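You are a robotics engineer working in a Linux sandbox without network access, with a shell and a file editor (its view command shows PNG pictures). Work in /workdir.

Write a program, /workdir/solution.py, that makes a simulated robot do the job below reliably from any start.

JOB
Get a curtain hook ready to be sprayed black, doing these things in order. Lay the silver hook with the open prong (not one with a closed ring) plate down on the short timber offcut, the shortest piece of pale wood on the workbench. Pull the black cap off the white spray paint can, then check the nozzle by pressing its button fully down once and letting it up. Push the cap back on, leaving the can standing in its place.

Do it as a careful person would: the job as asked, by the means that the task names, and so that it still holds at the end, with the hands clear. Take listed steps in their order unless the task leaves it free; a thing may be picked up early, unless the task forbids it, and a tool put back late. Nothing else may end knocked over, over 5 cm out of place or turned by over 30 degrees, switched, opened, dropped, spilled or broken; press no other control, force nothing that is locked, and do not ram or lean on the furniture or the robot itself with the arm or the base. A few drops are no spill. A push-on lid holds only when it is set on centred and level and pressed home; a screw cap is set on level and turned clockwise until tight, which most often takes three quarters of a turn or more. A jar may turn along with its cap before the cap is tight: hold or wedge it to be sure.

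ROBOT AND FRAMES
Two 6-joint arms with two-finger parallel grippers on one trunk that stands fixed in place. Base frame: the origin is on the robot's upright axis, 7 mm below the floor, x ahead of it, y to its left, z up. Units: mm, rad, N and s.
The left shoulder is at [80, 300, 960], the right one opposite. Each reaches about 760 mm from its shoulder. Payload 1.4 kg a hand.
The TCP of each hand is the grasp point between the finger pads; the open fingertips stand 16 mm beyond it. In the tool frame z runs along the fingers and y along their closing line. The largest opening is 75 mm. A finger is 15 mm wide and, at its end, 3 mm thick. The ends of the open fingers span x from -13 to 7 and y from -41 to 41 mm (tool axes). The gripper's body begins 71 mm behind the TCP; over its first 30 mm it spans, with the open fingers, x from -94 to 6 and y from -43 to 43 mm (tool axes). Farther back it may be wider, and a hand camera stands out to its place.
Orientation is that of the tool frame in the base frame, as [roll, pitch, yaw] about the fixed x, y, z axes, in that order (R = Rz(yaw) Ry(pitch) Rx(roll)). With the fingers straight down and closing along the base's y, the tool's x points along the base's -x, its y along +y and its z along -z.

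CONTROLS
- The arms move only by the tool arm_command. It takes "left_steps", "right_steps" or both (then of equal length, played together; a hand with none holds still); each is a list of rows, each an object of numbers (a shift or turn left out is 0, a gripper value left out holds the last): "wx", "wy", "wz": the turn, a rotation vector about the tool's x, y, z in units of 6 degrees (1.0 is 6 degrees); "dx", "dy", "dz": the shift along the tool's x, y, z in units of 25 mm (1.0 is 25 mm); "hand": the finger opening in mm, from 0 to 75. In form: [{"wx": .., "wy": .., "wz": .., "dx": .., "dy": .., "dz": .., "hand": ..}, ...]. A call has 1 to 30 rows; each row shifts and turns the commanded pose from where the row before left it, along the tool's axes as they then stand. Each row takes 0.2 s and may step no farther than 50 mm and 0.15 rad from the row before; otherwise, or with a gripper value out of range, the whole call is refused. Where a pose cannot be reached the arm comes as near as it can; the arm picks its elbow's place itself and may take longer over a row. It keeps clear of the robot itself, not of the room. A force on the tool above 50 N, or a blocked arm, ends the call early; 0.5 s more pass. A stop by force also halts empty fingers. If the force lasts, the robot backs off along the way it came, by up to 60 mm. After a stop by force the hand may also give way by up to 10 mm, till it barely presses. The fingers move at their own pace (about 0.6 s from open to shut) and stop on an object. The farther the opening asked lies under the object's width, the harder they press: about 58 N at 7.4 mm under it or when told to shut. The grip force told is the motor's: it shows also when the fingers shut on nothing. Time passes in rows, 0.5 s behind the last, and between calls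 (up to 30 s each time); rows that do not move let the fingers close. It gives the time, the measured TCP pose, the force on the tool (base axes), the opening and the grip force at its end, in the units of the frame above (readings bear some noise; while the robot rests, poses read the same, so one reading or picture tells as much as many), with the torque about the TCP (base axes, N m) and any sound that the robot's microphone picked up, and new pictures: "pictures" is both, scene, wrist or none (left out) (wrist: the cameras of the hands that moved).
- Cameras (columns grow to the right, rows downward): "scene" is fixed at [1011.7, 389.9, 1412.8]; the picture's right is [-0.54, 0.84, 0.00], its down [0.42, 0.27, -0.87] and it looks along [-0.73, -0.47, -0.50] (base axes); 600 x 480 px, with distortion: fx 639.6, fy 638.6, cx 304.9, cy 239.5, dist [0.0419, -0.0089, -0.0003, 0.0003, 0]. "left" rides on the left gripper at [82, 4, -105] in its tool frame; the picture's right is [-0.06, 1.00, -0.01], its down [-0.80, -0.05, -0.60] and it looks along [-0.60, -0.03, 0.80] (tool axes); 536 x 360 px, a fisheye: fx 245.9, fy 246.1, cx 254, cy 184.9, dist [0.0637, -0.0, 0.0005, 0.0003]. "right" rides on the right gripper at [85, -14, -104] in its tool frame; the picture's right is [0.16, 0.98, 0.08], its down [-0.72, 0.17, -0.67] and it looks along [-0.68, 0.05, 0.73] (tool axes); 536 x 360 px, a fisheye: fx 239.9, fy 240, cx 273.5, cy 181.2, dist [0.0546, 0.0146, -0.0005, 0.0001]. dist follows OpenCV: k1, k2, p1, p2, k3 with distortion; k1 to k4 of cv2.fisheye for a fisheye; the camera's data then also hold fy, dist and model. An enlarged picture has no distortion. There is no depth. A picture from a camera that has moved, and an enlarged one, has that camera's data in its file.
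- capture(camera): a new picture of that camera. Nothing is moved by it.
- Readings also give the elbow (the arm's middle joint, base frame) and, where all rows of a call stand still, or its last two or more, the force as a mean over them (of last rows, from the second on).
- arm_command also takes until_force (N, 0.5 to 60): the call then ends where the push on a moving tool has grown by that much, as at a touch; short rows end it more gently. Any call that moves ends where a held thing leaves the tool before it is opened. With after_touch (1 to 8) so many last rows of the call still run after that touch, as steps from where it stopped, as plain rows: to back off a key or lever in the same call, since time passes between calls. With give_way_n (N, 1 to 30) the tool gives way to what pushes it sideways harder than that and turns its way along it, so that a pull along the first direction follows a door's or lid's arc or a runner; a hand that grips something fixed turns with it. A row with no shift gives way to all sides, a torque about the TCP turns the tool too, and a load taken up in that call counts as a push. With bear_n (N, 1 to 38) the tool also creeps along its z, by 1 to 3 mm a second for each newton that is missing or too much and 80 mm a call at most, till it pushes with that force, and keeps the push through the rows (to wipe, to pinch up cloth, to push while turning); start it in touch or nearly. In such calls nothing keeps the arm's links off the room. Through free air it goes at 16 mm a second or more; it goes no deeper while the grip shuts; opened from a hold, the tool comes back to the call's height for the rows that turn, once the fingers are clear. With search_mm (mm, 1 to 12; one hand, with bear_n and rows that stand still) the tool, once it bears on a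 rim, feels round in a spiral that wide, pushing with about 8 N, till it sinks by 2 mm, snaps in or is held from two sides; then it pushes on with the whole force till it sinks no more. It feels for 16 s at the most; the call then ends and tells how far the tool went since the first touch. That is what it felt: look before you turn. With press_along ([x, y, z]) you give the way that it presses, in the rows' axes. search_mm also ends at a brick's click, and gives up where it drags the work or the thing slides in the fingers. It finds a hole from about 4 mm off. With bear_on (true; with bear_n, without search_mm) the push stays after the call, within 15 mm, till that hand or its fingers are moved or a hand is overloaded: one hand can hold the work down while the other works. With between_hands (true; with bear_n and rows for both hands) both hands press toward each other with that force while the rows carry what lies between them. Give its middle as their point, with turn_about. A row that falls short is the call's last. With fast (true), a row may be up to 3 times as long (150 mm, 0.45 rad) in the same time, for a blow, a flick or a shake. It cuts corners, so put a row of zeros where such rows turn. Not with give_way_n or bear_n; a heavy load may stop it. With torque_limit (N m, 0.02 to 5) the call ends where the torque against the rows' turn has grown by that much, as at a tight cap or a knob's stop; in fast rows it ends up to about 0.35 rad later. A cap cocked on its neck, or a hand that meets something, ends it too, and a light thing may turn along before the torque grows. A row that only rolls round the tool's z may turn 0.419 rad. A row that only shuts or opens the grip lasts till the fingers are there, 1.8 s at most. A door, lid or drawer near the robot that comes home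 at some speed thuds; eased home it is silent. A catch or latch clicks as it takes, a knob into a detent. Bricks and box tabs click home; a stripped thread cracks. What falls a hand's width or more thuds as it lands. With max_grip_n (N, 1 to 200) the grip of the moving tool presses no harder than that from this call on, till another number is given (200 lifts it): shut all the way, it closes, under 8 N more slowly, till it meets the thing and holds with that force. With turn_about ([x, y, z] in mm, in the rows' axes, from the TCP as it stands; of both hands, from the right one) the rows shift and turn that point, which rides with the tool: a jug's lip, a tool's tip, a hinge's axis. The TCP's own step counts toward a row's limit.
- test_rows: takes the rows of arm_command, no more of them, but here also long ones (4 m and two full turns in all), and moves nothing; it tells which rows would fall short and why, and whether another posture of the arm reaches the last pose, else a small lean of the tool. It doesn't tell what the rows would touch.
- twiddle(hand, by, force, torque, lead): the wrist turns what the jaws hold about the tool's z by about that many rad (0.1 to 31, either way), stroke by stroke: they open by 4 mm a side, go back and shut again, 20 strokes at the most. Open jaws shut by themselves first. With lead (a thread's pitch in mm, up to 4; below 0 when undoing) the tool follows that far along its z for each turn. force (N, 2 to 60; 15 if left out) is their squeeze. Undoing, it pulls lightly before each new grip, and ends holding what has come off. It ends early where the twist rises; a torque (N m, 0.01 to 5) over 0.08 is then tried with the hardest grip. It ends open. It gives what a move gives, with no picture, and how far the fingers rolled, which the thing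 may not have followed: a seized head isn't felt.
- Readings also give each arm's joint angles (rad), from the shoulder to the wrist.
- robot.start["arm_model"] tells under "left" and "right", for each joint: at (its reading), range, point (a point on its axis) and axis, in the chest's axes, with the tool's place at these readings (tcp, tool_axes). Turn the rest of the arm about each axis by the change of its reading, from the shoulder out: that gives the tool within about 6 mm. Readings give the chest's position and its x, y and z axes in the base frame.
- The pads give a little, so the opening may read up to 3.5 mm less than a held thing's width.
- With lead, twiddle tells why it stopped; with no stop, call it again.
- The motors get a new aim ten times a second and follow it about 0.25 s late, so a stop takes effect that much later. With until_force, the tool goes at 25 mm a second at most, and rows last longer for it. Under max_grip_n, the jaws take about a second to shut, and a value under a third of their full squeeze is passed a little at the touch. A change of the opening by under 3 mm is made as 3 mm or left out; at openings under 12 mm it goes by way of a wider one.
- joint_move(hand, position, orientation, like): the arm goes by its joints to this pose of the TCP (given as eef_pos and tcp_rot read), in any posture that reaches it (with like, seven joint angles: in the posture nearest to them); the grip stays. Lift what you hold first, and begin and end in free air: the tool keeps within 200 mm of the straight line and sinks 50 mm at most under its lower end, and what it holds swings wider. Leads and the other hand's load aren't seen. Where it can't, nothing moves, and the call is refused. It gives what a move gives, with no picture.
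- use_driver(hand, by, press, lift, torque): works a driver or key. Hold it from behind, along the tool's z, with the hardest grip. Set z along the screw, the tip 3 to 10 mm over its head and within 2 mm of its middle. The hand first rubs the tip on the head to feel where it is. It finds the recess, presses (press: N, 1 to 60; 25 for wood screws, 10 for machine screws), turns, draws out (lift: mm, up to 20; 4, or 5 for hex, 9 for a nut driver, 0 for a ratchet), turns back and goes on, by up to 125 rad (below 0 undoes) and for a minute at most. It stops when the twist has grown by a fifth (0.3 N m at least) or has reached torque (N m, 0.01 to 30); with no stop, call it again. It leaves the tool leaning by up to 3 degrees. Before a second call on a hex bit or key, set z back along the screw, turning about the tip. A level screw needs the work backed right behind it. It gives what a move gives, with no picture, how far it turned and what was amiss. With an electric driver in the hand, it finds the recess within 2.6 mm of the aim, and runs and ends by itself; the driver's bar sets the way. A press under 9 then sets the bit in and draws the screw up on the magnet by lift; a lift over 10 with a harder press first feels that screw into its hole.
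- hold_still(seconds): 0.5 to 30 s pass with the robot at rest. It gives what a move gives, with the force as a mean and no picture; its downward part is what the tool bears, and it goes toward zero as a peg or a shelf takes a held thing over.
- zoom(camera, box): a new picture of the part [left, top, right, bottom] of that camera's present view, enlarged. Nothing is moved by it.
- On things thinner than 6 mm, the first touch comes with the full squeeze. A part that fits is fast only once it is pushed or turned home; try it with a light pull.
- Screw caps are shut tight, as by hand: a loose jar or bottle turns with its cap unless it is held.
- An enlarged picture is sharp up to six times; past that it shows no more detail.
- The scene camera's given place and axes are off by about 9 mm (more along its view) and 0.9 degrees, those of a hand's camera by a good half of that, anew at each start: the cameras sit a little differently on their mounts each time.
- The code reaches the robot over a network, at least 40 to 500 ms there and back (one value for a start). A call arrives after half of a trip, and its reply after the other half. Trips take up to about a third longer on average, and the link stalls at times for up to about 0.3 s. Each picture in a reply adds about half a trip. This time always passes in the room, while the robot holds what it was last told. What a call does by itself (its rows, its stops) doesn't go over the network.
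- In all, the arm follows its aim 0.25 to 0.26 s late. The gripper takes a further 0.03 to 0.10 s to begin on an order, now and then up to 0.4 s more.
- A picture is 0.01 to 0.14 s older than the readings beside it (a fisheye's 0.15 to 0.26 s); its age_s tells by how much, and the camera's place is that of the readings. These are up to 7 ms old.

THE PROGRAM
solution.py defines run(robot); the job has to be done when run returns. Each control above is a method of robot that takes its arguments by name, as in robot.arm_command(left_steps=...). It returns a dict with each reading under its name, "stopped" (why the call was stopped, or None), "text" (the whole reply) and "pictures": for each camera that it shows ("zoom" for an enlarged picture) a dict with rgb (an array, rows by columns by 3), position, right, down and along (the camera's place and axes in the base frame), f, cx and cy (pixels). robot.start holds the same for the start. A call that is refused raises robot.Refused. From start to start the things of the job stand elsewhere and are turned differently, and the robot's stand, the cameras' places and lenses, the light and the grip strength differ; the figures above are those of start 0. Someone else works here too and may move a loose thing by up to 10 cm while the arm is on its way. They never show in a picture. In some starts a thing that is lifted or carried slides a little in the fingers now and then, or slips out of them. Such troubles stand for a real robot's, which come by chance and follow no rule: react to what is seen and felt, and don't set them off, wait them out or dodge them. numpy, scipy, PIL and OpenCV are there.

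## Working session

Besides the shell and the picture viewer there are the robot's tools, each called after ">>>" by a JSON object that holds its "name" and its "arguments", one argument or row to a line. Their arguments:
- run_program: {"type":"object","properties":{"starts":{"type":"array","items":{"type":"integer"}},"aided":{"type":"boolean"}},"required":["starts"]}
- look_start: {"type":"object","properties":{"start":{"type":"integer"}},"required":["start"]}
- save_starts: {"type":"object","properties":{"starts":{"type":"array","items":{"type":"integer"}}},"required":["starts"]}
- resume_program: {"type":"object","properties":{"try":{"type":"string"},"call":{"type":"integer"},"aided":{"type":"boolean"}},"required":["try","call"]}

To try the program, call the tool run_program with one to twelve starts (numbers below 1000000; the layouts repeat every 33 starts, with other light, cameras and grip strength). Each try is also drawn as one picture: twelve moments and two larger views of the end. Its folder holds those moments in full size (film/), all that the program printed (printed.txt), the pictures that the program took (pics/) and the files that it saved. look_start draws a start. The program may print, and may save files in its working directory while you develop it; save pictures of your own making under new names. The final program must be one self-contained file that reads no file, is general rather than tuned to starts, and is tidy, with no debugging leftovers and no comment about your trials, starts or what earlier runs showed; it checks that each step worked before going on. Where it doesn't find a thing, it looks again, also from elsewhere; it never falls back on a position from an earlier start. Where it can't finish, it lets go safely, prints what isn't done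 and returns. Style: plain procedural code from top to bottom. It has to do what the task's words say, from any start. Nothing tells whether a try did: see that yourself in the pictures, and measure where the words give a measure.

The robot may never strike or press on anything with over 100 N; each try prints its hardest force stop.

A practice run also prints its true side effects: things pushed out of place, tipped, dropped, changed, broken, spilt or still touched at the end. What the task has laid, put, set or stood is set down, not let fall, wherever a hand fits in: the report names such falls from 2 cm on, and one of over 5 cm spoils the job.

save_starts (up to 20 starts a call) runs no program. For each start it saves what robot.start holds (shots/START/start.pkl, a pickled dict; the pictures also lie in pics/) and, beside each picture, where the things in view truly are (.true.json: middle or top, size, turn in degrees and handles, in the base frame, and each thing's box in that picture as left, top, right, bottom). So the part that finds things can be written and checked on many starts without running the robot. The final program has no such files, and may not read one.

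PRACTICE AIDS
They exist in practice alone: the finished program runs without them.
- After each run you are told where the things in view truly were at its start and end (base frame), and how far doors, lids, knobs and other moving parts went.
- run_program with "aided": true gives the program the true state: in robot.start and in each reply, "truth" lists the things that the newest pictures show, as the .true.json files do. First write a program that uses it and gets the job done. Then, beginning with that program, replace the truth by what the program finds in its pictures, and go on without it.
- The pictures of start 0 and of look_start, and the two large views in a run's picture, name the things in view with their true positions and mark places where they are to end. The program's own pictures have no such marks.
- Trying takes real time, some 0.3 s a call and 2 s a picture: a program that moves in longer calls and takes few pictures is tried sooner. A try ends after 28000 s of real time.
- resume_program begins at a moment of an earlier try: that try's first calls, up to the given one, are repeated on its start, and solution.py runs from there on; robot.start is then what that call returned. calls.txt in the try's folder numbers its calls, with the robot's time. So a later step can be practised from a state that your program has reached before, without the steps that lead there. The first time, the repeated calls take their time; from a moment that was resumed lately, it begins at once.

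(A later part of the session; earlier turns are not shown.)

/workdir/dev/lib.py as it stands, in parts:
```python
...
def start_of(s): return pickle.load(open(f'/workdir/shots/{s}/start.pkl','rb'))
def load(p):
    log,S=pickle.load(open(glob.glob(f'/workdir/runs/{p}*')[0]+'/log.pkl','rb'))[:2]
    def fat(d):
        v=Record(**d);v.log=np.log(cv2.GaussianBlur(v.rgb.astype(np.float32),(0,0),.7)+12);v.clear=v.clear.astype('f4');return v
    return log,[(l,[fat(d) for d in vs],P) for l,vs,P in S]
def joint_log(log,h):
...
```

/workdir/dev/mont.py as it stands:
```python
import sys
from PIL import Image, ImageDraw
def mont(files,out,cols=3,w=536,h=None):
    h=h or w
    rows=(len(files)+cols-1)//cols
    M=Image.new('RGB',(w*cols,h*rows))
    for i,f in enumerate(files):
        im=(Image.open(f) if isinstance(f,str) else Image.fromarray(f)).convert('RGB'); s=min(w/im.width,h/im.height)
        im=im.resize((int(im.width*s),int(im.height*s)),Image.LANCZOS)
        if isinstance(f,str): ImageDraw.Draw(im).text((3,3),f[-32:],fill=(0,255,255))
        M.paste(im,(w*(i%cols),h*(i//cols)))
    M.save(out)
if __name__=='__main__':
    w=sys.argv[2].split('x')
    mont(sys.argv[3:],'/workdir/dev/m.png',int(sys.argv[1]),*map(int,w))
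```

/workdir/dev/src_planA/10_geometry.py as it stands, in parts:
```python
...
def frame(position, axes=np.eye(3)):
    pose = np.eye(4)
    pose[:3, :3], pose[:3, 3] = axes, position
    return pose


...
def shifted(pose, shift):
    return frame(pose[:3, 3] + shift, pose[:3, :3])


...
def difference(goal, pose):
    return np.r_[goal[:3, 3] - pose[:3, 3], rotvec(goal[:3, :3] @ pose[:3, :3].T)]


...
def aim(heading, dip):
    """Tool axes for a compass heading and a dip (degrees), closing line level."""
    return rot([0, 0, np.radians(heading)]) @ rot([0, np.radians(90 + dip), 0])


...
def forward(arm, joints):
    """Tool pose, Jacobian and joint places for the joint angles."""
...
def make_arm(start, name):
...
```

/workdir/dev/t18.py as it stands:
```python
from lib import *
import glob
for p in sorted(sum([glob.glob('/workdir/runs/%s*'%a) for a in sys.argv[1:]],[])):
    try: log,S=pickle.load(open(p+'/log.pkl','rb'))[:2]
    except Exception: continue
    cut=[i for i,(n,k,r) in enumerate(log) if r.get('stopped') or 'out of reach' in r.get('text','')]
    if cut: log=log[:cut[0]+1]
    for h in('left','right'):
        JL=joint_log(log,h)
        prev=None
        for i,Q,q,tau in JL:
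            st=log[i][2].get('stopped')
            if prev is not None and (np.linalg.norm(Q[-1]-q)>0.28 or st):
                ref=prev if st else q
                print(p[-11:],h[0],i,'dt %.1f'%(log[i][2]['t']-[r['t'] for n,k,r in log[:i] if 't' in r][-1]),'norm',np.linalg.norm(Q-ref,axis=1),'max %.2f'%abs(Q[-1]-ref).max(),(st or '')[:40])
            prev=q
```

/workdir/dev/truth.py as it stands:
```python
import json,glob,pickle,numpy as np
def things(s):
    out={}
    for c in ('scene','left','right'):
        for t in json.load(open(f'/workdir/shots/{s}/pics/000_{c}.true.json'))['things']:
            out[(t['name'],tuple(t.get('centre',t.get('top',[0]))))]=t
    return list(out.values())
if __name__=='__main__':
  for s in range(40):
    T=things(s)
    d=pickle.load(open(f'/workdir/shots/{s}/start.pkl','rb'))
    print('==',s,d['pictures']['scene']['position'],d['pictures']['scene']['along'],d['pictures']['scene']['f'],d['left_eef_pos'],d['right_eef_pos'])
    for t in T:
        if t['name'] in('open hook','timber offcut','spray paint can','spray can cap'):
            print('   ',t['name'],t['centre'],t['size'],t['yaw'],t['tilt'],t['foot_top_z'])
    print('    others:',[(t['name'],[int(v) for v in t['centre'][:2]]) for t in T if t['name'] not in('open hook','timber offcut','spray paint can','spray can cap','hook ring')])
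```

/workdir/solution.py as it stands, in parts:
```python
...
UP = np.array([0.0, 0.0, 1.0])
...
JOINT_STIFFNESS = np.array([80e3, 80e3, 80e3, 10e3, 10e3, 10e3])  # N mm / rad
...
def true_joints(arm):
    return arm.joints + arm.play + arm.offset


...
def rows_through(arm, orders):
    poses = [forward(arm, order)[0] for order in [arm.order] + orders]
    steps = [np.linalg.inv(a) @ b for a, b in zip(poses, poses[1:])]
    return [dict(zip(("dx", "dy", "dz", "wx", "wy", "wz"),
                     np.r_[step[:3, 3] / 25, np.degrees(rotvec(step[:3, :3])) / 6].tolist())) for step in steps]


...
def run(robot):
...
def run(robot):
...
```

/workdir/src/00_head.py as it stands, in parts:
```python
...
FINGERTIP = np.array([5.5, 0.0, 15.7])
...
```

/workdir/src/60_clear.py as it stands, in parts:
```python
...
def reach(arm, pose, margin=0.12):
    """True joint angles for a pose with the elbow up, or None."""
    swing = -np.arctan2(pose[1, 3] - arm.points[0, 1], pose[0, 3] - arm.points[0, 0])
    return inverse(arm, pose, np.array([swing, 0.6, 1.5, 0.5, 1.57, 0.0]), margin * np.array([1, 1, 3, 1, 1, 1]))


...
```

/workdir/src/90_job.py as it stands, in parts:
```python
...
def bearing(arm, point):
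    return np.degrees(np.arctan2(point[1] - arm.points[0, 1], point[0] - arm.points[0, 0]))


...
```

```bash
cd /workdir/dev && python3 t18.py 017; cd ..; sed -n '/plan press/,$p' runs/017_start31/trace.txt | grep -v -E "^\{|fit" | cut -c1-190 | tail -72; tail -22 runs/017_start7/trace.txt | grep -E "^#|travel|fit" | cut -c1-200
```

```text
017_start31 l 94 dt 1.1 norm [0.3  0.32] max 0.30 
017_start31 l 95 dt 1.0 norm [0.34 0.37] max 0.34 
017_start31 l 96 dt 1.1 norm [0.39 0.41] max 0.38 
017_start31 r 221 dt 1.6 norm [0.28 0.29] max 0.24 
/017_start7 l 103 dt 1.1 norm [0.27 0.3 ] max 0.27 
/017_start7 r 151 dt 2.5 norm [0.08 0.13 0.17 0.22 0.26 0.31 0.35] max 0.31 
/017_start7 r 152 dt 1.8 norm [0.39 0.42 0.46] max 0.40 stopped in row 3 (right hand): the arm w
   travel clear 28 legs 3
#123 296.6 r travel [ 515.3 -130.3 1048. ] miss [-0.3 -1.7 -0.2] [ 0.1 -0.1 -0.5] F [-6.7 -3.  -4.5] gap 0.0 43.0
#125 298.4 r move [ 517.7 -132.1 1048.1] miss [-1.6 -1.  -0.6] [-0.   0.3 -0.2] F [0.5 1.2 0.2] gap 0.0 43.6
#126 300.0 r move [ 517.  -132.5 1046. ] miss [-0.9 -0.6  1.5] [ 0.1  0.  -0.2] F [11.1  3.6  5.7] gap 0.0 43.0
#128 302.0 r move [ 520.8 -132.  1040.8] miss [ 0.1  0.1 -0.4] [ 0.1 -0.   0. ] F [-2.2 -0.6 -0.6] gap 0.0 43.4
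#130 303.9 r move [ 524.8 -130.8 1035.3] miss [-0.5  0.2 -1.1] [ 0.1 -0.   0. ] F [-0.4 -0.5  0.5] gap 0.0 43.2
#132 305.7 r move [ 527.9 -129.  1026.7] miss [-1.1 -0.3  2.8] [ 0.1 -0.  -0. ] F [-1.1 -0.8  0.8] gap 0.0 43.8
#133 307.2 r move [ 526.8 -129.2 1027.9] miss [ 0.  -0.1  1.6] [ 0.  -0.2 -0.1] F [-1.5 -0.5 -1.2] gap 0.0 42.8
#135 309.8 r move [ 527.3 -128.8 1021.1] miss [-0.4 -0.5 -4.5] [-0.3  0.7 -0.1] F [5.8 1.8 3.6] gap 0.0 43.0
travel -0.0 tip [ 0.4 -0.5  0.4] [0.7 0.  1.6] -0.0 [([531.0, -136.0, 899.0], 0)] None
travel 4.0 tip [ 0.2 -0.6  0.1] [ 0.8 -0.2 23.6] 4.0 [([531.0, -136.0, 899.0], 0)] None
#142 319.1 r move [ 518.5 -133.3 1060.5] miss [-2.   0.2 -1.9] [-0.   0.4 -0. ] F [-6.2 -2.1 -4. ] gap 0.0 42.9
travel 0.3 tip [-7.9 -3.8 39.8] [-6.2 -2.1 -4. ] -0.0 [([531.0, -136.0, 899.0], 0)] None
   plan pick cap [ 502.3 -460.9  832. ] heading -30 dip 55 clear 32 cost 2
#144 323.5 r grip [ 518.4 -133.3 1060.8] miss [0. 0. 0.] [0. 0. 0.] F [0.9 0.5 0.5] gap 74.8 0.1
   travel clear 51 legs 3
#148 345.7 r travel [ 474.1 -447.   967.8] miss [ 0.9  1.8 -0.8] [-0.   0.5  0.6] F [-2.   0.6  0.1] gap 74.8 0.1
#150 349.3 r move [ 490.  -450.6  909.7] miss [-1.  -0.5 -2.9] [-0.   0.5  0.4] F [-0.8  0.7  1.4] gap 74.8 0.0
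#151 350.8 r move [ 489.1 -451.4  906.7] miss [-0.2  0.3  0.1] [-0.1  0.1  0. ] F [-1.4  1.2 -0.2] gap 74.8 0.0
#153 353.3 r move [ 495.4 -456.1  879.4] miss [-0.6 -0.7 -2. ] [-0.   0.2  0.2] F [-0.6  0.5  2.5] gap 74.8 0.1
#155 355.8 r move [ 499.3 -459.6  853.3] miss [ 0.5  0.  -0.5] [0.  0.1 0.4] F [0.3 0.8 1.5] gap 74.8 0.1
#157 358.1 r move [ 504.2 -461.7  833.3] miss [-0.2  0.1  0. ] [-0.  -0.   0.1] F [0.2 0.9 2.3] gap 74.8 0.0
#159 361.0 r grip [ 503.4 -461.3  832.1] miss [0. 0. 0.] [0. 0. 0.] F [-1.   0.8  1.5] gap 63.6 8.0
#161 362.7 r grip [ 503.9 -461.5  832.3] miss [0. 0. 0.] [0. 0. 0.] F [-1.4  0.8  1.4] gap 62.6 11.3
#163 364.4 r grip [ 503.2 -461.2  831.9] miss [0. 0. 0.] [0. 0. 0.] F [-1.1  0.7  1. ] gap 60.4 20.8
#165 366.1 r grip [ 503.2 -461.2  831.9] miss [0. 0. 0.] [0. 0. 0.] F [-1.2  0.5  1.3] gap 59.2 30.9
#167 367.9 r grip [ 503.2 -461.2  831.9] miss [0. 0. 0.] [0. 0. 0.] F [-1.4  0.7  1.6] gap 57.2 54.2
#169 369.6 r grip [ 503.2 -461.2  831.9] miss [0. 0. 0.] [0. 0. 0.] F [-1.2  0.6  1.3] gap 57.2 54.3
#170 374.3 r move [ 477.2 -445.8  964.8] miss [-1.2  0.4  2.2] [ 0.  -0.2 -0.4] F [ 0.7 -1.3 -2.2] gap 57.2 53.6
   travel clear 18 legs 3
#174 393.8 r travel [ 528.1 -122.3 1043.3] miss [-0.1 -0.8 -1.3] [-0.1  0.3 -0.3] F [-3.7 -2.1 -0.8] gap 57.2 54.3
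   rel [-0.8  0.9 49.3] ([([531.0, -136.0, 899.0], 0), ([529.0, -130.0, 1042.0], 1)], -0.0)
#177 396.1 r move [ 529.6 -124.7 1033.3] miss [-0.3  0.9  2.8] [ 0.2 -0.2  0. ] F [4.3 1.2 1.9] gap 57.2 54.4
#178 397.5 r move [ 530.4 -123.7 1038.2] miss [-1.  -0.1 -2.1] [-0.   0.5 -0.1] F [-0.6 -0.7 -1.1] gap 57.2 54.5
#179 399.0 r move [ 529.5 -123.4 1036. ] miss [-0.1 -0.4  0. ] [-0.1  0.2 -0.2] F [0.  0.2 1.7] gap 57.2 54.5
   rel [-0.1 -0.3 41.5] ([([531.0, -136.0, 899.0], 0), ([530.0, -131.0, 1034.0], 1)], -0.0)
#182 401.4 r move [ 530.4 -123.9 1019.7] miss [-0.6  1.   0.8] [-0.1 -0.3  0.2] F [5.7 1.  3.1] gap 65.6 56.4
#183 402.9 r move [ 530.  -123.1 1019.7] miss [-0.2  0.2  0.8] [-0.1 -0.3  0.1] F [4.7 1.8 2.7] gap 66.0 56.4
   rel [-0.3  3.9 24.4] ([([531.0, -136.0, 899.0], 0), ([530.0, -132.0, 1017.0], 1)], -0.0)
#186 405.3 r move [ 530.  -126.2 1006. ] miss [ 0.  -0.6  2.3] [ 0.1 -0.5 -0.3] F [5.  3.8 2. ] gap 66.0 56.0
#187 406.8 r move [ 529.8 -126.7 1005.2] miss [ 0.3 -0.   3.1] [ 0.2 -0.5 -0.3] F [-0.3  0.7 -2.6] gap 66.0 55.6
#188 408.2 r move [ 530.9 -127.3 1006.8] miss [-0.9  0.5  1.5] [ 0.2  0.1 -0.1] F [-2.8  0.  -2.2] gap 66.0 56.2
#189 409.7 r move [ 531.  -127.1 1010.3] miss [-1.   0.4 -2.1] [0.  0.4 0.1] F [3.4 2.1 0.3] gap 66.0 56.1
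#190 411.2 r move [ 529.7 -127.1 1008.7] miss [ 0.4  0.4 -0.4] [ 0. -0.  0.] F [-3.4 -0.2  0. ] gap 66.0 56.3
   rel [-0.5  0.4 13.9] ([([531.0, -136.0, 899.0], 0), ([530.0, -135.0, 1007.0], 1)], -0.0)
#193 413.6 r move [ 530.  -127.8 1000.2] miss [0.2 0.3 0.6] [-0.1 -0.2  0.1] F [9.9 5.  4.7] gap 66.0 55.6
   rel [-0.4 -0.6  4.7] ([([531.0, -136.0, 899.0], 0), ([530.0, -136.0, 998.0], 0)], -0.0)
#196 415.6 r move [ 529.9 -127.7  995.9] miss [ 0.4  0.5 -0.4] [-0.  -0.1  0. ] F [5.3 2.4 2.6] gap 66.0 55.7
#199 416.6 r push 3 [ 528.9 -127.6  995.5] miss [0. 0. 0.] [0. 0. 0.] F [2.2 0.7 3.3] gap 66.0 55.7
    rel [1.1 0.2 0.7] ([([530.0, -136.0, 899.0], 0), ([530.0, -136.0, 994.0], 0)], -0.0)
#202 418.3 r push 6 [ 528.8 -127.7  994.8] miss [0. 0. 0.] [0. 0. 0.] F [6.7 1.3 7.5] gap 66.0 55.7
    rel [0.8 0.  0.6] ([([530.0, -136.0, 899.0], 0), ([530.0, -136.0, 994.0], 0)], -0.0)
#205 419.9 r push 9 [ 528.3 -127.9  994.1] miss [0. 0. 0.] [0. 0. 0.] F [ 6.9  2.7 10.7] gap 66.0 55.9
    rel [0.6 0.1 0.4] ([([530.0, -136.0, 899.0], 0), ([529.0, -136.0, 994.0], 1)], -0.0)
#208 421.6 r push 12 [ 527.1 -128.1  993. ] miss [0. 0. 0.] [0. 0. 0.] F [-0.1 -1.3  8.9] gap 66.0 56.4
    rel [0.3 0.  0.4] ([([530.0, -136.0, 899.0], 0), ([529.0, -136.0, 994.0], 0)], -0.0)
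#211 423.4 r push 15 [ 526.5 -128.2  992.2] miss [0. 0. 0.] [0. 0. 0.] F [-3.3 -2.  10.2] gap 66.0 56.0
    rel [0.4 0.1 0.3] ([([530.0, -136.0, 899.0], 0), ([529.0, -136.0, 994.0], 0)], -0.0)
#214 425.0 r push 18 [ 526.1 -128.3  991.1] miss [0. 0. 0.] [0. 0. 0.] F [-1.8 -1.2 14.2] gap 66.0 55.4
    rel [0.4 0.2 0.2] ([([530.0, -136.0, 899.0], 0), ([529.0, -136.0, 993.0], 0)], -0.0)
#217 426.6 r push 21 [ 525.5 -128.4  990.3] miss [0. 0. 0.] [0. 0. 0.] F [ 0.4  0.  18.7] gap 66.0 55.9
    rel [0.4 0.2 0.1] ([([530.0, -136.0, 899.0], 0), ([529.0, -136.0, 993.0], 0)], -0.0)
#220 428.3 r push 24 [ 524.2 -128.9  988. ] miss [0. 0. 0.] [0. 0. 0.] F [ 1.5  1.7 21.6] gap 66.0 56.2
    rel [ 0.7  0.3 -0.2] ([([530.0, -136.0, 899.0], 0), ([529.0, -136.0, 993.0], 0)], -0.0)
#223 429.9 r push 27 [ 524.5 -128.5  986.7] miss [0. 0. 0.] [0. 0. 0.] F [ 3.7  0.7 24. ] gap 66.0 55.8 ('heard', 'snap')
    rel [ 0.8  0.2 -0.8] ([([530.0, -136.0, 899.0], 0), ([530.0, -136.0, 993.0], 0)], -0.0)
heard snap 27
#225 434.2 r grip [ 529.4 -127.   994. ] miss [0. 0. 0.] [0. 0. 0.] F [3.5 0.5 0.6] gap 75.0 0.1
#226 437.2 r move [ 502.3 -138.3 1037.9] miss [-2.1 -0.1  1.2] [ 0.   0.1 -0.1] F [-0.1  1.  -1.9] gap 75.0 0.1
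   travel clear 19 legs 3
#230 453.1 r travel [ 348.3 -400.7 1077. ] miss [1.7 0.7 3. ] [-0.4 -0.3 -0.2] F [-4.6  2.  -3.8] gap 75.0 0.0
cpu 42 calls 231
#148 352.3 r move [ 642.6 -120.8 1017.5] miss [-3.3 -0.5 -6.5] [-0.5  1.3  0.2] F [7.  2.4 2.3] gap 0.0 38.1
   fit 29 neck [ 646.6 -118.   807.2] up [ 0.3 -0.2] yaw 0.0 share 0.85
   fit 30 button [ 646.7 -118.   807.2] up [ 0.3 -0.2] yaw 0.0 share 0.92
travel -0.0 tip [2.9 0.5 1. ] [-5.4 -1.6  0.6] -0.0 [([652.0, -119.0, 896.0], 0)] None
```

```bash
cd /workdir/dev && cat > t18.py <<'E'
from lib import *
import glob
for p in sorted(sum([glob.glob('/workdir/runs/%s*'%a) for a in sys.argv[1:]],[])):
    try: log,S=pickle.load(open(p+'/log.pkl','rb'))[:2]
    except Exception: continue
    cut=[i for i,(n,k,r) in enumerate(log) if r.get('stopped') or 'out of reach' in r.get('text','')]
    if cut: log=log[:cut[0]+1]
    for h in('left','right'):
        JL=joint_log(log,h);a=make_arm(log[0][2],h)
        prev=None
        for i,Q,q,tau in JL:
            st=log[i][2].get('stopped')
            if prev is not None and (np.linalg.norm(Q[-1]-q)>0.34 or st):
                ref=prev if st else q
                D=np.array([difference(forward(a,x)[0],forward(a,ref)[0]) for x in Q])
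                print(p[-11:],h[0],i,'dt %.1f'%(log[i][2]['t']-[r['t'] for n,k,r in log[:i] if 't' in r][-1]),'n',len(Q),'dq',Q[-1]-ref,'pos',np.linalg.norm(D[-6:,:3],axis=1).round(),'rot',np.linalg.norm(D[-6:,3:],axis=1),'BLOCK' if st else '',log[i][2].get('heard') or '', 'moved %.1f'%np.linalg.norm(difference(forward(a,q)[0],forward(a,prev)[0])[:3]))
            prev=q
E
python3 t18.py 01
```

```text
011_start12 l 100 dt 1.6 n 5 dq [-0.    0.13  0.09  0.31  0.   -0.  ] pos [185. 194. 204. 204. 204.] rot [0.47 0.5  0.52 0.52 0.52]   moved 1.5
011_start12 l 134 dt 1.9 n 5 dq [-0.01  0.14  0.07  0.34 -0.   -0.  ] pos [180. 194. 209. 209. 209.] rot [0.47 0.51 0.54 0.54 0.54]   moved 2.7
011_start12 l 137 dt 1.9 n 5 dq [-0.01  0.16  0.08  0.41  0.   -0.  ] pos [217. 231. 245. 245. 245.] rot [0.57 0.61 0.65 0.65 0.65]   moved 5.6
011_start12 l 140 dt 2.3 n 5 dq [-0.01  0.19  0.09  0.48  0.   -0.  ] pos [259. 272. 286. 286. 286.] rot [0.69 0.73 0.76 0.76 0.76] BLOCK click moved 18.4
013_start31 l 24 dt 1.6 n 5 dq [-0.    0.26  0.15  0.18  0.01  0.  ] pos [189. 192. 194. 194. 194.] rot [0.56 0.57 0.58 0.58 0.58]   moved 0.5
013_start31 l 25 dt 1.7 n 5 dq [-0.    0.27  0.15  0.19  0.01 -0.  ] pos [197. 200. 202. 202. 202.] rot [0.59 0.6  0.61 0.61 0.61]   moved 1.0
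013_start31 l 26 dt 1.7 n 5 dq [-0.    0.28  0.16  0.19  0.01 -0.  ] pos [205. 208. 210. 210. 210.] rot [0.61 0.62 0.63 0.63 0.63]   moved 0.5
013_start31 l 43 dt 1.7 n 5 dq [-0.    0.17  0.11  0.3   0.03 -0.  ] pos [180. 184. 188. 188. 188.] rot [0.57 0.58 0.59 0.59 0.59]   moved 0.7
013_start31 l 44 dt 1.6 n 5 dq [-0.    0.19  0.13  0.32  0.03 -0.  ] pos [191. 196. 200. 200. 200.] rot [0.6  0.62 0.63 0.63 0.63]   moved 0.9
013_start31 l 45 dt 2.2 n 5 dq [-0.    0.2   0.13  0.34  0.03 -0.  ] pos [204. 208. 212. 212. 212.] rot [0.65 0.66 0.68 0.68 0.68] BLOCK  moved 24.4
014_start31 l 103 dt 1.7 n 5 dq [-0.    0.11  0.06  0.32  0.   -0.01] pos [157. 165. 173. 173. 173.] rot [0.45 0.47 0.5  0.5  0.5 ]  pop moved 1.2
015_start31 l 92 dt 1.7 n 5 dq [ 0.    0.13  0.08  0.34  0.01 -0.01] pos [171. 179. 186. 186. 186.] rot [0.49 0.51 0.54 0.54 0.54]  pop moved 1.5
015_start31 r 127 dt 2.9 n 10 dq [-0.    0.17  0.13  0.29  0.01 -0.  ] pos [100. 118. 135. 152. 152. 152.] rot [0.37 0.45 0.52 0.59 0.59 0.59]  click moved 18.1
015_start31 r 129 dt 2.0 n 10 dq [-0.    0.23  0.17  0.36  0.01 -0.  ] pos [176. 180. 185. 190. 190. 190.] rot [0.69 0.71 0.74 0.76 0.76 0.76]   moved 1.3
/015_start7 r 144 dt 4.0 n 14 dq [0.01 0.23 0.17 0.52 0.09 0.  ] pos [216. 234. 251. 268. 268. 268.] rot [0.72 0.79 0.86 0.92 0.92 0.92] BLOCK click moved 3.4
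/016_start7 r 153 dt 3.8 n 11 dq [ 0.    0.22  0.18  0.49 -0.   -0.  ] pos [164. 184. 204. 223. 242. 260.] rot [0.52 0.59 0.67 0.74 0.81 0.89] BLOCK click moved 3.5
017_start31 l 95 dt 1.0 n 2 dq [ 0.    0.11  0.08  0.34  0.02 -0.01] pos [166. 178.] rot [0.49 0.53]   moved 2.7
017_start31 l 96 dt 1.1 n 2 dq [ 0.01  0.12  0.09  0.38  0.02 -0.01] pos [186. 198.] rot [0.55 0.59]  pop moved 2.7
/017_start7 r 151 dt 2.5 n 7 dq [-0.    0.14  0.09  0.31  0.   -0.  ] pos [ 61.  82. 104. 125. 145. 165.] rot [0.19 0.26 0.33 0.4  0.47 0.54]  click moved 14.7
/017_start7 r 152 dt 1.8 n 3 dq [-0.    0.19  0.13  0.4   0.   -0.  ] pos [182. 198. 214.] rot [0.6  0.65 0.71] BLOCK  moved 14.5
```

```bash
cd /workdir && sed -n 148,155p runs/017_start7/calls.txt | cut -c1-150; cd dev && cat > mkpulse.py <<'E'
from lib import *
log,S=load('017_start7')
JL=joint_log(log[:152],'right');a=S[-1][1][0].arm
i,Q,q,tau=JL[-1];print(i)
order=Q[-1];a.order=order
d=forward(a,true_joints(a))[1][:3].T@(-UP)/JOINT_STIFFNESS
print(d,order,np.linalg.norm(forward(a,true_joints(a))[1][3:]@d))
steady=order+2.5*d;F=float(sys.argv[1]);peak=order+(F-20)*d
r1=rows_through(a,[steady,steady]);a.order=steady
r2=rows_through(a,[(steady+peak)/2,peak,peak,peak,steady]);print(peak)
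r3=rows_through(a,list(np.linspace(steady,order-22*d,9)[1:]))
open('../solution.py','w').write('''def run(robot):
    for rows,k in %r:
        r=robot.arm_command(right_steps=rows,pictures="wrist",**k)
        print(r["t"],r["right_eef_pos"],r["right_contact_force"],r.get("heard"),r["stopped"],"reach" in r["text"],[(t["centre"],t.get("now")) for t in r["truth"] if t["name"] in ("spray button","spray paint can")])
'''%[(r1,{}),(r2,dict(fast=True)),(r3,{})])
E
python3 mkpulse.py 38
```

```text
148 352.3 s arm_command
149 353.4 s arm_command
150 353.6 s zoom
151 355.9 s arm_command
152 357.7 s arm_command
151
[ 0.    0.01  0.01  0.02  0.   -0.  ] [0.3  0.88 1.01 0.91 1.58 0.05] 0.028766328239591923
[0.3  1.01 1.1  1.21 1.58 0.05]
```

>>> {"name": "resume_program", "arguments": {
  "try": "017_start7",
  "call": 151,
  "aided": true
}}

```text
start 7: the program ran to its end; ended at 361 s after 3 calls; force stops 0; side effects: none; picture: runs/018_start7/film.png
truly, at the start (base frame, mm): open hook middle [489.0, 254.0, 829.0], turned 126.0 degrees; timber offcut middle [529.0, 53.0, 825.0], turned -156.0 degrees; spray paint can middle [650.0, -119.0, 896.0], turned -83.0 degrees; glue bottle middle [610.0, 386.0, 894.0], turned 167.0 degrees; long driver bit middle [706.0, -246.0, 854.0], turned -115.0 degrees; ring hook middle [704.0, 260.0, 817.0], turned -22.0 degrees; hook ring middle [712.0, 281.0, 812.0], turned to -7.0 degrees (shut -7.0, open 187.0); spray can cap middle [650.0, -119.0, 989.0], turned -83.0 degrees; pilot bit middle [723.0, -210.0, 864.0], turned -115.0 degrees; bit block middle [723.0, -210.0, 823.0], turned -115.0 degrees; ring hook middle [723.0, 152.0, 817.0], turned -136.0 degrees; hook ring middle [739.0, 136.0,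 812.0], turned to -7.0 degrees (shut -7.0, open 187.0); wood screw middle [705.0, 55.0, 809.0], turned 10.0 degrees; drill battery middle [809.0, -274.0, 836.0], turned -37.0 degrees; wood screw middle [774.0, 93.0, 809.0], turned 136.0 degrees; two-by-four middle [697.0, 626.0, 825.0], turned -84.0 degrees
truly, at the end (base frame, mm): open hook middle [528.0, 52.0, 867.0], turned -156.0 degrees; timber offcut middle [528.0, 54.0, 825.0], turned -156.0 degrees; spray paint can middle [665.0, -115.0, 896.0], turned -82.0 degrees; spray button middle [665.0, -115.0, 996.0], slid to -0.0 (shut 0.0, open 4.0); blue drill speed switch middle [799.0, -20.0, 1082.0], slid to 0.0 (shut 0.0, open 13.0); blue cordless drill middle [791.0, -21.0, 973.0], turned -79.0 degrees; blue drill direction switch middle [807.0, -23.0, 1004.0], slid to 5.0 (shut -5.0, open 5.0); blue drill clutch collar middle [873.0, -6.0, 1046.0], turned to 120.0 degrees (shut 0.0, open 300.0); blue drill trigger middle [827.0, -14.0, 981.0], slid to -0.0 (shut 0.0, open 9.0); glue bottle middle [610.0, 386.0, 894.0], turned 167.0 degrees; blue drill chuck middle [915.0, 2.0, 1046.0], turned to -0.0 degrees (shut 0.0, open 360.0); long driver bit middle [958.0, 10.0, 1046.0], turned -79.0 degrees; pilot bit middle [723.0, -210.0, 864.0], turned -115.0 degrees; long driver bit middle [706.0, -246.0, 854.0], turned -115.0 degrees; bit block middle [723.0, -210.0, 823.0], turned -115.0 degrees; spray can cap middle [508.0, -201.0, 827.0], turned -99.0 degrees
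truly, parts that move: hook ring turns from -7 (shut) to 187 (open) degrees: -7 at the start, -7 to -7 on the way, -7 at the end; hook ring turns from -7 (shut) to 187 (open) degrees: -7 at the start, -7 to -7 on the way, -7 at the end; hook ring turns from -7 (shut) to 187 (open) degrees: -7 at the start, -7 to -7 on the way, -7 at the end; blue drill speed switch slides from 0 (shut) to 13 (open) mm: 0 at the start, 0 to 0 on the way, 0 at the end; hook ring turns from -7 (shut) to 187 (open) degrees: -7 at the start, -7 to -7 on the way, -7 at the end; hook ring turns from -7 (shut) to 187 (open) degrees: -7 at the start, -7 to -7 on the way, -7 at the end; blue drill direction switch slides from -5 (shut) to 5 (open) mm: 5 at the start, 5 to 5 on the way, 5 at the end; blue drill trigger slides from 0 (shut) to 9 (open) mm: -0 at the start, -0 to -0 on the way, -0 at the end
357.0 [636.8, -121.7, 1004.0] [-2.7, -0.3, 19.0] None None False [([652.0, -119.0, 896.0], None), ([652.0, -119.0, 992.0], 3.2)]
358.6 [642.3, -117.7, 1016.7] [-13.3, -4.3, -1.5] None stopped in row 5 (right hand): the arm was blocked (hand on something outside); the commanded pose is now the measured one False [([659.0, -117.0, 896.0], None), ([659.0, -117.0, 996.0], -0.0)]
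361.0 [636.9, -121.5, 1202.9] [8.0, 1.9, 3.1] None None False [([665.0, -115.0, 896.0], None)]
```

```bash
cd /workdir/dev && cat > mkpulse.py <<'E'
from lib import *
log,S=load('017_start7')
JL=joint_log(log[:152],'right');a=S[-1][1][0].arm
i,Q,q,tau=JL[-1];print(i)
order=Q[-1];a.order=order
d=forward(a,true_joints(a))[1][:3].T@(-UP)/JOINT_STIFFNESS
calls=[]
def go(F,n,bear=True):
    end=order+(F-20)*d;R=forward(a,a.order)[0][:3,:3]
    rows=rows_through(a,list(np.linspace(a.order,end,n+1)[1:]));a.order=end
    calls.append((rows,dict(bear_n=float(F-4),press_along=(R.T@-UP).tolist()) if bear else {}))
go(27,3);go(31,2);go(35,2);go(-2,10,False)
open('../solution.py','w').write('''def run(robot):
    for rows,k in %r:
        r=robot.arm_command(right_steps=rows,pictures="wrist",**k)
        print(r["t"],r["right_eef_pos"],r["right_contact_force"],r["text"].split("chest axes")[1][55:300],[(t["centre"],t.get("now")) for t in r["truth"] if t["name"] in ("spray button","spray paint can")])
        if r["stopped"]: break
'''%calls)
E
python3 mkpulse.py
```

```text
151
```

>>> {"name": "resume_program", "arguments": {
  "try": "017_start7",
  "call": 151,
  "aided": true
}}

```text
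start 7: the program ran to its end; ended at 363 s after 4 calls; force stops 0; side effects: the hand isn't clear of spray button; picture: runs/019_start7/film.png
truly, at the start (base frame, mm): open hook middle [489.0, 254.0, 829.0], turned 126.0 degrees; timber offcut middle [529.0, 53.0, 825.0], turned -156.0 degrees; spray paint can middle [650.0, -119.0, 896.0], turned -83.0 degrees; glue bottle middle [610.0, 386.0, 894.0], turned 167.0 degrees; long driver bit middle [706.0, -246.0, 854.0], turned -115.0 degrees; ring hook middle [704.0, 260.0, 817.0], turned -22.0 degrees; hook ring middle [712.0, 281.0, 812.0], turned to -7.0 degrees (shut -7.0, open 187.0); spray can cap middle [650.0, -119.0, 989.0], turned -83.0 degrees; pilot bit middle [723.0, -210.0, 864.0], turned -115.0 degrees; bit block middle [723.0, -210.0, 823.0], turned -115.0 degrees; ring hook middle [723.0, 152.0, 817.0], turned -136.0 degrees; hook ring middle [739.0, 136.0, 812.0], turned to -7.0 degrees (shut -7.0, open 187.0); wood screw middle [705.0, 55.0, 809.0], turned 10.0 degrees; drill battery middle [809.0, -274.0, 836.0], turned -37.0 degrees; wood screw middle [774.0, 93.0, 809.0], turned 136.0 degrees; two-by-four middle [697.0, 626.0, 825.0], turned -84.0 degrees
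truly, at the end (base frame, mm): open hook middle [528.0, 52.0, 867.0], turned -156.0 degrees; timber offcut middle [528.0, 54.0, 825.0], turned -156.0 degrees; spray paint can middle [690.0, -108.0, 896.0], turned -81.0 degrees; spray button middle [690.0, -108.0, 996.0], slid to -0.0 (shut 0.0, open 4.0); blue cordless drill middle [791.0, -21.0, 973.0], turned -79.0 degrees; blue drill direction switch middle [807.0, -23.0, 1004.0], slid to 5.0 (shut -5.0, open 5.0); pilot bit middle [723.0, -210.0, 864.0], turned -115.0 degrees; blue drill speed switch middle [799.0, -20.0, 1082.0], slid to 0.0 (shut 0.0, open 13.0); blue drill trigger middle [827.0, -14.0, 981.0], slid to -0.0 (shut 0.0, open 9.0); long driver bit middle [706.0, -246.0, 854.0], turned -115.0 degrees; bit block middle [723.0, -210.0, 823.0], turned -115.0 degrees; drill battery middle [781.0, -23.0, 836.0], turned -79.0 degrees; spray can cap middle [504.0, -217.0, 827.0], turned -104.0 degrees; blue drill clutch collar middle [873.0, -6.0, 1046.0], turned to 120.0 degrees (shut 0.0, open 300.0); wood screw middle [705.0, 55.0, 809.0], turned 10.0 degrees; drill battery middle [809.0, -274.0, 836.0], turned -37.0 degrees
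truly, parts that move: hook ring turns from -7 (shut) to 187 (open) degrees: -7 at the start, -7 to -7 on the way, -7 at the end; hook ring turns from -7 (shut) to 187 (open) degrees: -7 at the start, -7 to -7 on the way, -7 at the end; spray button slides from 0 (shut) to 4 (open) mm: 2.6 at the start, -0 to 2.6 on the way, -0 at the end; blue drill direction switch slides from -5 (shut) to 5 (open) mm: 5 at the start, 5 to 5 on the way, 5 at the end; blue drill speed switch slides from 0 (shut) to 13 (open) mm: 0 at the start, 0 to 0 on the way, 0 at the end; blue drill trigger slides from 0 (shut) to 9 (open) mm: -0 at the start, -0 to -0 on the way, -0 at the end; blue drill clutch collar turns from 0 (shut) to 300 (open) degrees: 120 at the start, 120 to 120 on the way, 120 at the end; hook ring turns from -7 (shut) to 187 (open) degrees: -7 at the start, -7 to -7 on the way, -7 at the end
357.2 [541.6, -151.8, 836.1] [1.5, 1.0, -2.9] 1.0]] [([676.0, -112.0, 896.0], None), ([676.0, -112.0, 996.0], -0.0)]
358.9 [521.9, -158.0, 822.3] [-0.8, -1.7, 7.7] 1.0]] [([676.0, -112.0, 896.0], None), ([676.0, -112.0, 996.0], -0.0)]
360.1 [521.4, -158.3, 820.4] [-4.2, -1.7, 14.6] .0001, 1.0]] [([676.0, -112.0, 896.0], None), ([676.0, -112.0, 996.0], -0.0)]
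362.9 [652.4, -118.4, 1005.8] [12.7, 3.3, 1.9]  [([690.0, -108.0, 896.0], None), ([690.0, -108.0, 996.0], -0.0)]
```

```bash
cd /workdir/dev && python3 - <<'E'
s=open('mkpulse.py').read()
s=s.replace("go(27,3);go(31,2);go(35,2);go(-2,10,False)","""def seq(Fs,**k):
    O=[order+(F-20)*d for F in Fs];calls.append((rows_through(a,O),k));a.order=O[-1]
for Fs in eval(sys.argv[1]): seq(Fs,fast=True)
go(-2,10,False)""")
open('mkpulse.py','w').write(s)
E
python3 mkpulse.py "[[24,24,20]]"
```

```text
151
```

>>> {"name": "resume_program", "arguments": {
  "try": "017_start7",
  "call": 151,
  "aided": true
}}

```text
start 7: the program ran to its end; ended at 360 s after 2 calls; force stops 0; side effects: the hand isn't clear of spray button; picture: runs/020_start7/film.png
truly, at the start (base frame, mm): open hook middle [489.0, 254.0, 829.0], turned 126.0 degrees; timber offcut middle [529.0, 53.0, 825.0], turned -156.0 degrees; spray paint can middle [650.0, -119.0, 896.0], turned -83.0 degrees; glue bottle middle [610.0, 386.0, 894.0], turned 167.0 degrees; long driver bit middle [706.0, -246.0, 854.0], turned -115.0 degrees; ring hook middle [704.0, 260.0, 817.0], turned -22.0 degrees; hook ring middle [712.0, 281.0, 812.0], turned to -7.0 degrees (shut -7.0, open 187.0); spray can cap middle [650.0, -119.0, 989.0], turned -83.0 degrees; pilot bit middle [723.0, -210.0, 864.0], turned -115.0 degrees; bit block middle [723.0, -210.0, 823.0], turned -115.0 degrees; ring hook middle [723.0, 152.0, 817.0], turned -136.0 degrees; hook ring middle [739.0, 136.0, 812.0], turned to -7.0 degrees (shut -7.0, open 187.0); wood screw middle [705.0, 55.0, 809.0], turned 10.0 degrees; drill battery middle [809.0, -274.0, 836.0], turned -37.0 degrees; wood screw middle [774.0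, 93.0, 809.0], turned 136.0 degrees; two-by-four middle [697.0, 626.0, 825.0], turned -84.0 degrees
truly, at the end (base frame, mm): open hook middle [528.0, 52.0, 867.0], turned -156.0 degrees; timber offcut middle [528.0, 54.0, 825.0], turned -156.0 degrees; spray paint can middle [652.0, -119.0, 896.0], turned -83.0 degrees; spray button middle [652.0, -119.0, 996.0], slid to -0.0 (shut 0.0, open 4.0); blue cordless drill middle [791.0, -21.0, 973.0], turned -79.0 degrees; blue drill direction switch middle [807.0, -23.0, 1004.0], slid to 5.0 (shut -5.0, open 5.0); blue drill speed switch middle [799.0, -20.0, 1082.0], slid to 0.0 (shut 0.0, open 13.0); pilot bit middle [723.0, -210.0, 864.0], turned -115.0 degrees; blue drill trigger middle [827.0, -14.0, 981.0], slid to -0.0 (shut 0.0, open 9.0); long driver bit middle [706.0, -246.0, 854.0], turned -115.0 degrees; bit block middle [723.0, -210.0, 823.0], turned -115.0 degrees; drill battery middle [781.0, -23.0, 836.0], turned -79.0 degrees; spray can cap middle [508.0, -201.0, 827.0], turned -99.0 degrees; blue drill clutch collar middle [873.0, -6.0, 1046.0], turned to 120.0 degrees (shut 0.0, open 300.0); wood screw middle [705.0, 55.0, 809.0], turned 10.0 degrees; drill battery middle [809.0, -274.0, 836.0], turned -37.0 degrees
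truly, parts that move: hook ring turns from -7 (shut) to 187 (open) degrees: -7 at the start, -7 to -7 on the way, -7 at the end; hook ring turns from -7 (shut) to 187 (open) degrees: -7 at the start, -7 to -7 on the way, -7 at the end; spray button slides from 0 (shut) to 4 (open) mm: 2.6 at the start, -0 to 2.6 on the way, -0 at the end; blue drill direction switch slides from -5 (shut) to 5 (open) mm: 5 at the start, 5 to 5 on the way, 5 at the end; blue drill speed switch slides from 0 (shut) to 13 (open) mm: 0 at the start, 0 to 0 on the way, 0 at the end; blue drill trigger slides from 0 (shut) to 9 (open) mm: -0 at the start, -0 to -0 on the way, -0 at the end; blue drill clutch collar turns from 0 (shut) to 300 (open) degrees: 120 at the start, 120 to 120 on the way, 120 at the end
357.2 [638.1, -121.7, 1005.6] [-4.0, -0.8, 16.0] .0001, 1.0]] [([652.0, -119.0, 896.0], None), ([652.0, -119.0, 993.0], 2.5)]
360.0 [647.2, -120.1, 1023.6] [10.6, 4.2, 2.6]  [([652.0, -119.0, 896.0], None), ([652.0, -119.0, 996.0], -0.0)]
```

```bash
cd /workdir/dev && python3 mkpulse.py "[[30,30,20],[35,35,20],[30,39,39,30,20],[30,39,30,20]]"
```

```text
151
```

>>> {"name": "resume_program", "arguments": {
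  "try": "017_start7",
  "call": 151,
  "aided": true
}}

```text
start 7: the program ran to its end; ended at 360 s after 3 calls; force stops 0; side effects: spray button is still touched; picture: runs/021_start7/film.png
truly, at the start (base frame, mm): open hook middle [489.0, 254.0, 829.0], turned 126.0 degrees; timber offcut middle [529.0, 53.0, 825.0], turned -156.0 degrees; spray paint can middle [650.0, -119.0, 896.0], turned -83.0 degrees; glue bottle middle [610.0, 386.0, 894.0], turned 167.0 degrees; long driver bit middle [706.0, -246.0, 854.0], turned -115.0 degrees; ring hook middle [704.0, 260.0, 817.0], turned -22.0 degrees; hook ring middle [712.0, 281.0, 812.0], turned to -7.0 degrees (shut -7.0, open 187.0); spray can cap middle [650.0, -119.0, 989.0], turned -83.0 degrees; pilot bit middle [723.0, -210.0, 864.0], turned -115.0 degrees; bit block middle [723.0, -210.0, 823.0], turned -115.0 degrees; ring hook middle [723.0, 152.0, 817.0], turned -136.0 degrees; hook ring middle [739.0, 136.0, 812.0], turned to -7.0 degrees (shut -7.0, open 187.0); wood screw middle [705.0, 55.0, 809.0], turned 10.0 degrees; drill battery middle [809.0, -274.0, 836.0], turned -37.0 degrees; wood screw middle [774.0, 93.0, 809.0], turned 136.0 degrees; two-by-four middle [697.0, 626.0, 825.0], turned -84.0 degrees
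truly, at the end (base frame, mm): open hook middle [528.0, 52.0, 867.0], turned -156.0 degrees; timber offcut middle [528.0, 54.0, 825.0], turned -156.0 degrees; spray paint can middle [656.0, -117.0, 896.0], turned -82.0 degrees; spray button middle [656.0, -117.0, 996.0], slid to -0.0 (shut 0.0, open 4.0); blue cordless drill middle [791.0, -21.0, 973.0], turned -79.0 degrees; blue drill direction switch middle [807.0, -23.0, 1004.0], slid to 5.0 (shut -5.0, open 5.0); blue drill speed switch middle [799.0, -20.0, 1082.0], slid to 0.0 (shut 0.0, open 13.0); pilot bit middle [723.0, -210.0, 864.0], turned -115.0 degrees; blue drill trigger middle [827.0, -14.0, 981.0], slid to -0.0 (shut 0.0, open 9.0); long driver bit middle [706.0, -246.0, 854.0], turned -115.0 degrees; bit block middle [723.0, -210.0, 823.0], turned -115.0 degrees; spray can cap middle [508.0, -201.0, 827.0], turned -99.0 degrees; drill battery middle [781.0, -23.0, 836.0], turned -79.0 degrees; blue drill clutch collar middle [873.0, -6.0, 1046.0], turned to 120.0 degrees (shut 0.0, open 300.0); wood screw middle [705.0, 55.0, 809.0], turned 10.0 degrees; drill battery middle [809.0, -274.0, 836.0], turned -37.0 degrees
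truly, parts that move: hook ring turns from -7 (shut) to 187 (open) degrees: -7 at the start, -7 to -7 on the way, -7 at the end; hook ring turns from -7 (shut) to 187 (open) degrees: -7 at the start, -7 to -7 on the way, -7 at the end; spray button slides from 0 (shut) to 4 (open) mm: 2.6 at the start, -0 to 2.9 on the way, -0 at the end; blue drill direction switch slides from -5 (shut) to 5 (open) mm: 5 at the start, 5 to 5 on the way, 5 at the end; blue drill speed switch slides from 0 (shut) to 13 (open) mm: 0 at the start, 0 to 0 on the way, 0 at the end; blue drill trigger slides from 0 (shut) to 9 (open) mm: -0 at the start, -0 to -0 on the way, -0 at the end; blue drill clutch collar turns from 0 (shut) to 300 (open) degrees: 120 at the start, 120 to 120 on the way, 120 at the end
357.2 [635.0, -121.8, 1004.7] [0.1, 0.6, 19.5] .0001, 1.0]] [([652.0, -119.0, 896.0], None), ([652.0, -119.0, 993.0], 2.9)]
358.7 [635.2, -122.6, 1005.0] [-5.3, -1.2, 17.5] .0001, 1.0]] [([652.0, -119.0, 896.0], None), ([652.0, -119.0, 993.0], 2.9)]
360.2 [647.6, -117.5, 1020.0] [-11.1, -4.0, -2.8] 1.0]]
stops so far: 1
stopped in row 5 (right hand): the arm was blocked (hand on something outside); the commanded pose is now the measured one [([656.0, -117.0, 896.0], None), ([656.0, -117.0, 996.0], -0.0)]
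```

```bash
cd /workdir; cd dev && python3 mkpulse.py "[[16,12,8],[14,14,8],[16,16,8],[18,18,8],[20,20,8],[22,22,8],[23.5,23.5,8],[11,14],[16,16],[18,18],[20,20]]"
```

```text
151
```

>>> {"name": "resume_program", "arguments": {
  "try": "017_start7",
  "call": 151,
  "aided": true
}}

```text
start 7: the program ran to its end; ended at 374 s after 12 calls; force stops 0; side effects: the hand isn't clear of spray button; picture: runs/022_start7/film.png
truly, at the start (base frame, mm): open hook middle [489.0, 254.0, 829.0], turned 126.0 degrees; timber offcut middle [529.0, 53.0, 825.0], turned -156.0 degrees; spray paint can middle [650.0, -119.0, 896.0], turned -83.0 degrees; glue bottle middle [610.0, 386.0, 894.0], turned 167.0 degrees; long driver bit middle [706.0, -246.0, 854.0], turned -115.0 degrees; ring hook middle [704.0, 260.0, 817.0], turned -22.0 degrees; hook ring middle [712.0, 281.0, 812.0], turned to -7.0 degrees (shut -7.0, open 187.0); spray can cap middle [650.0, -119.0, 989.0], turned -83.0 degrees; pilot bit middle [723.0, -210.0, 864.0], turned -115.0 degrees; bit block middle [723.0, -210.0, 823.0], turned -115.0 degrees; ring hook middle [723.0, 152.0, 817.0], turned -136.0 degrees; hook ring middle [739.0, 136.0, 812.0], turned to -7.0 degrees (shut -7.0, open 187.0); wood screw middle [705.0, 55.0, 809.0], turned 10.0 degrees; drill battery middle [809.0, -274.0, 836.0], turned -37.0 degrees; wood screw middle [774.0, 93.0, 809.0], turned 136.0 degrees; two-by-four middle [697.0, 626.0, 825.0], turned -84.0 degrees
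truly, at the end (base frame, mm): open hook middle [528.0, 52.0, 867.0], turned -156.0 degrees; timber offcut middle [528.0, 54.0, 825.0], turned -156.0 degrees; spray paint can middle [673.0, -112.0, 896.0], turned -82.0 degrees; spray button middle [673.0, -112.0, 996.0], slid to -0.0 (shut 0.0, open 4.0); blue cordless drill middle [791.0, -21.0, 973.0], turned -79.0 degrees; blue drill direction switch middle [807.0, -23.0, 1004.0], slid to 5.0 (shut -5.0, open 5.0); blue drill speed switch middle [799.0, -20.0, 1082.0], slid to 0.0 (shut 0.0, open 13.0); pilot bit middle [723.0, -210.0, 864.0], turned -115.0 degrees; blue drill trigger middle [827.0, -14.0, 981.0], slid to -0.0 (shut 0.0, open 9.0); long driver bit middle [706.0, -246.0, 854.0], turned -115.0 degrees; bit block middle [723.0, -210.0, 823.0], turned -115.0 degrees; drill battery middle [781.0, -23.0, 836.0], turned -79.0 degrees; spray can cap middle [508.0, -201.0, 827.0], turned -99.0 degrees; blue drill clutch collar middle [873.0, -6.0, 1046.0], turned to 120.0 degrees (shut 0.0, open 300.0); wood screw middle [705.0, 55.0, 809.0], turned 10.0 degrees; drill battery middle [809.0, -274.0, 836.0], turned -37.0 degrees
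truly, parts that move: hook ring turns from -7 (shut) to 187 (open) degrees: -7 at the start, -7 to -7 on the way, -7 at the end; hook ring turns from -7 (shut) to 187 (open) degrees: -7 at the start, -7 to -7 on the way, -7 at the end; spray button slides from 0 (shut) to 4 (open) mm: 2.6 at the start, -0 to 2.6 on the way, -0 at the end; blue drill direction switch slides from -5 (shut) to 5 (open) mm: 5 at the start, 5 to 5 on the way, 5 at the end; blue drill speed switch slides from 0 (shut) to 13 (open) mm: 0 at the start, 0 to 0 on the way, 0 at the end; blue drill trigger slides from 0 (shut) to 9 (open) mm: -0 at the start, -0 to -0 on the way, -0 at the end; blue drill clutch collar turns from 0 (shut) to 300 (open) degrees: 120 at the start, 120 to 120 on the way, 120 at the end
357.4 [642.6, -120.4, 1016.7] [6.0, 2.3, 9.2] 1.0]] [([652.0, -119.0, 896.0], None), ([652.0, -119.0, 996.0], -0.0)]
358.8 [642.2, -121.0, 1016.5] [-0.4, 0.3, 8.0] 1.0]] [([652.0, -119.0, 896.0], None), ([652.0, -119.0, 996.0], -0.0)]
360.1 [640.9, -121.4, 1016.4] [-0.1, -0.5, 7.1] 1.0]]
heard: click [([652.0, -119.0, 896.0], None), ([652.0, -119.0, 996.0], -0.0)]
361.7 [629.8, -125.7, 991.5] [7.5, 3.1, 8.1] 1.0]]
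heard: click [([661.0, -116.0, 896.0], None), ([661.0, -116.0, 996.0], -0.0)]
363.1 [609.5, -131.3, 934.2] [-6.9, -2.0, -4.2]  [([662.0, -116.0, 896.0], None), ([662.0, -116.0, 996.0], -0.0)]
364.6 [611.4, -131.8, 940.8] [-7.8, -2.4, -3.2]  [([662.0, -116.0, 896.0], None), ([662.0, -116.0, 996.0], -0.0)]
366.0 [611.6, -131.6, 945.5] [2.6, 0.8, 0.6] 1.0]] [([662.0, -116.0, 896.0], None), ([662.0, -116.0, 996.0], -0.0)]
367.2 [587.5, -137.9, 916.5] [2.0, 0.3, 1.0]  [([662.0, -116.0, 896.0], None), ([662.0, -116.0, 996.0], -0.0)]
368.4 [575.9, -142.1, 899.4] [1.5, 0.6, 0.7]  [([662.0, -116.0, 896.0], None), ([662.0, -116.0, 996.0], -0.0)]
369.5 [566.0, -144.7, 886.9] [1.4, 0.8, 1.3]  [([662.0, -116.0, 896.0], None), ([662.0, -116.0, 996.0], -0.0)]
370.7 [553.1, -148.5, 873.1] [2.0, 0.1, 0.8]  [([662.0, -116.0, 896.0], None), ([662.0, -116.0, 996.0], -0.0)]
373.6 [648.4, -121.6, 1024.9] [12.1, 3.8, 3.8]  [([673.0, -112.0, 896.0], None), ([673.0, -112.0, 996.0], -0.0)]
```

```bash
cd /workdir/dev && python3 mkpulse.py "[[21.5,21.5],[25,28.5,25,21.5],[26.7,32,26.7,21.5],[28.7,36,28.7,21.5],[30.7,40,30.7,21.5]]"; python3 - <<'E'
from lib import *
a=make_arm(start_of(7),'right');out=[]
for s in range(33):
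    t=[t for t in things(s) if t['name']=='spray paint can'][0] if not isinstance(things(s),dict) else things(s)['spray paint can']
    top=np.r_[t['centre'][:2],t['foot_top_z'][0]+194.4+8];best=(9,)
    for dip in range(27,79,1):
        for aside in (0,15,30,45):
            R=aim(bearing(a,top)+aside,dip);P=frame(top-R@FINGERTIP,R);q=reach(a,P);q2=reach(a,shifted(P,-22*R[:,2]))
            if q is None or q2 is None: continue
            J=forward(a,q)[1];best=min(best,(np.linalg.norm(J[3:]@(J[2]/JOINT_STIFFNESS)),dip,aside))
    out.append((int(np.hypot(*(top[:2]-a.points[0,:2]))),s,round(.62/best[0]),best[1:]))
print(sorted(out)[::-1])
E
```

```text
151
[(617, 7, 25, (29, 45)), (550, 9, 31, (46, 45)), (543, 1, 32, (55, 30)), (514, 26, 36, (62, 0)), (512, 0, 36, (61, 15)), (498, 31, 37, (63, 0)), (497, 12, 39, (64, 15)), (496, 19, 39, (64, 15)), (495, 5, 38, (63, 15)), (492, 14, 39, (65, 0)), (492, 2, 39, (65, 0)), (484, 30, 41, (66, 0)), (484, 29, 41, (66, 0)), (484, 28, 41, (66, 15)), (483, 11, 40, (65, 15)), (479, 27, 42, (67, 0)), (478, 8, 43, (67, 15)), (478, 4, 41, (66, 0)), (478, 3, 44, (68, 0)), (476, 6, 44, (68, 0)), (474, 24, 42, (66, 15)), (474, 15, 42, (66, 15)), (465, 21, 46, (69, 0)), (437, 13, 50, (71, 0)), (429, 17, 55, (73, 0)), (428, 18, 51, (71, 0)), (422, 23, 53, (72, 0)), (420, 32, 58, (74, 0)), (420, 22, 54, (72, 15)), (410, 10, 59, (74, 15)), (404, 20, 59, (74, 15)), (395, 25, 63, (75, 15)), (373, 16, 75, (78, 0))]
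```

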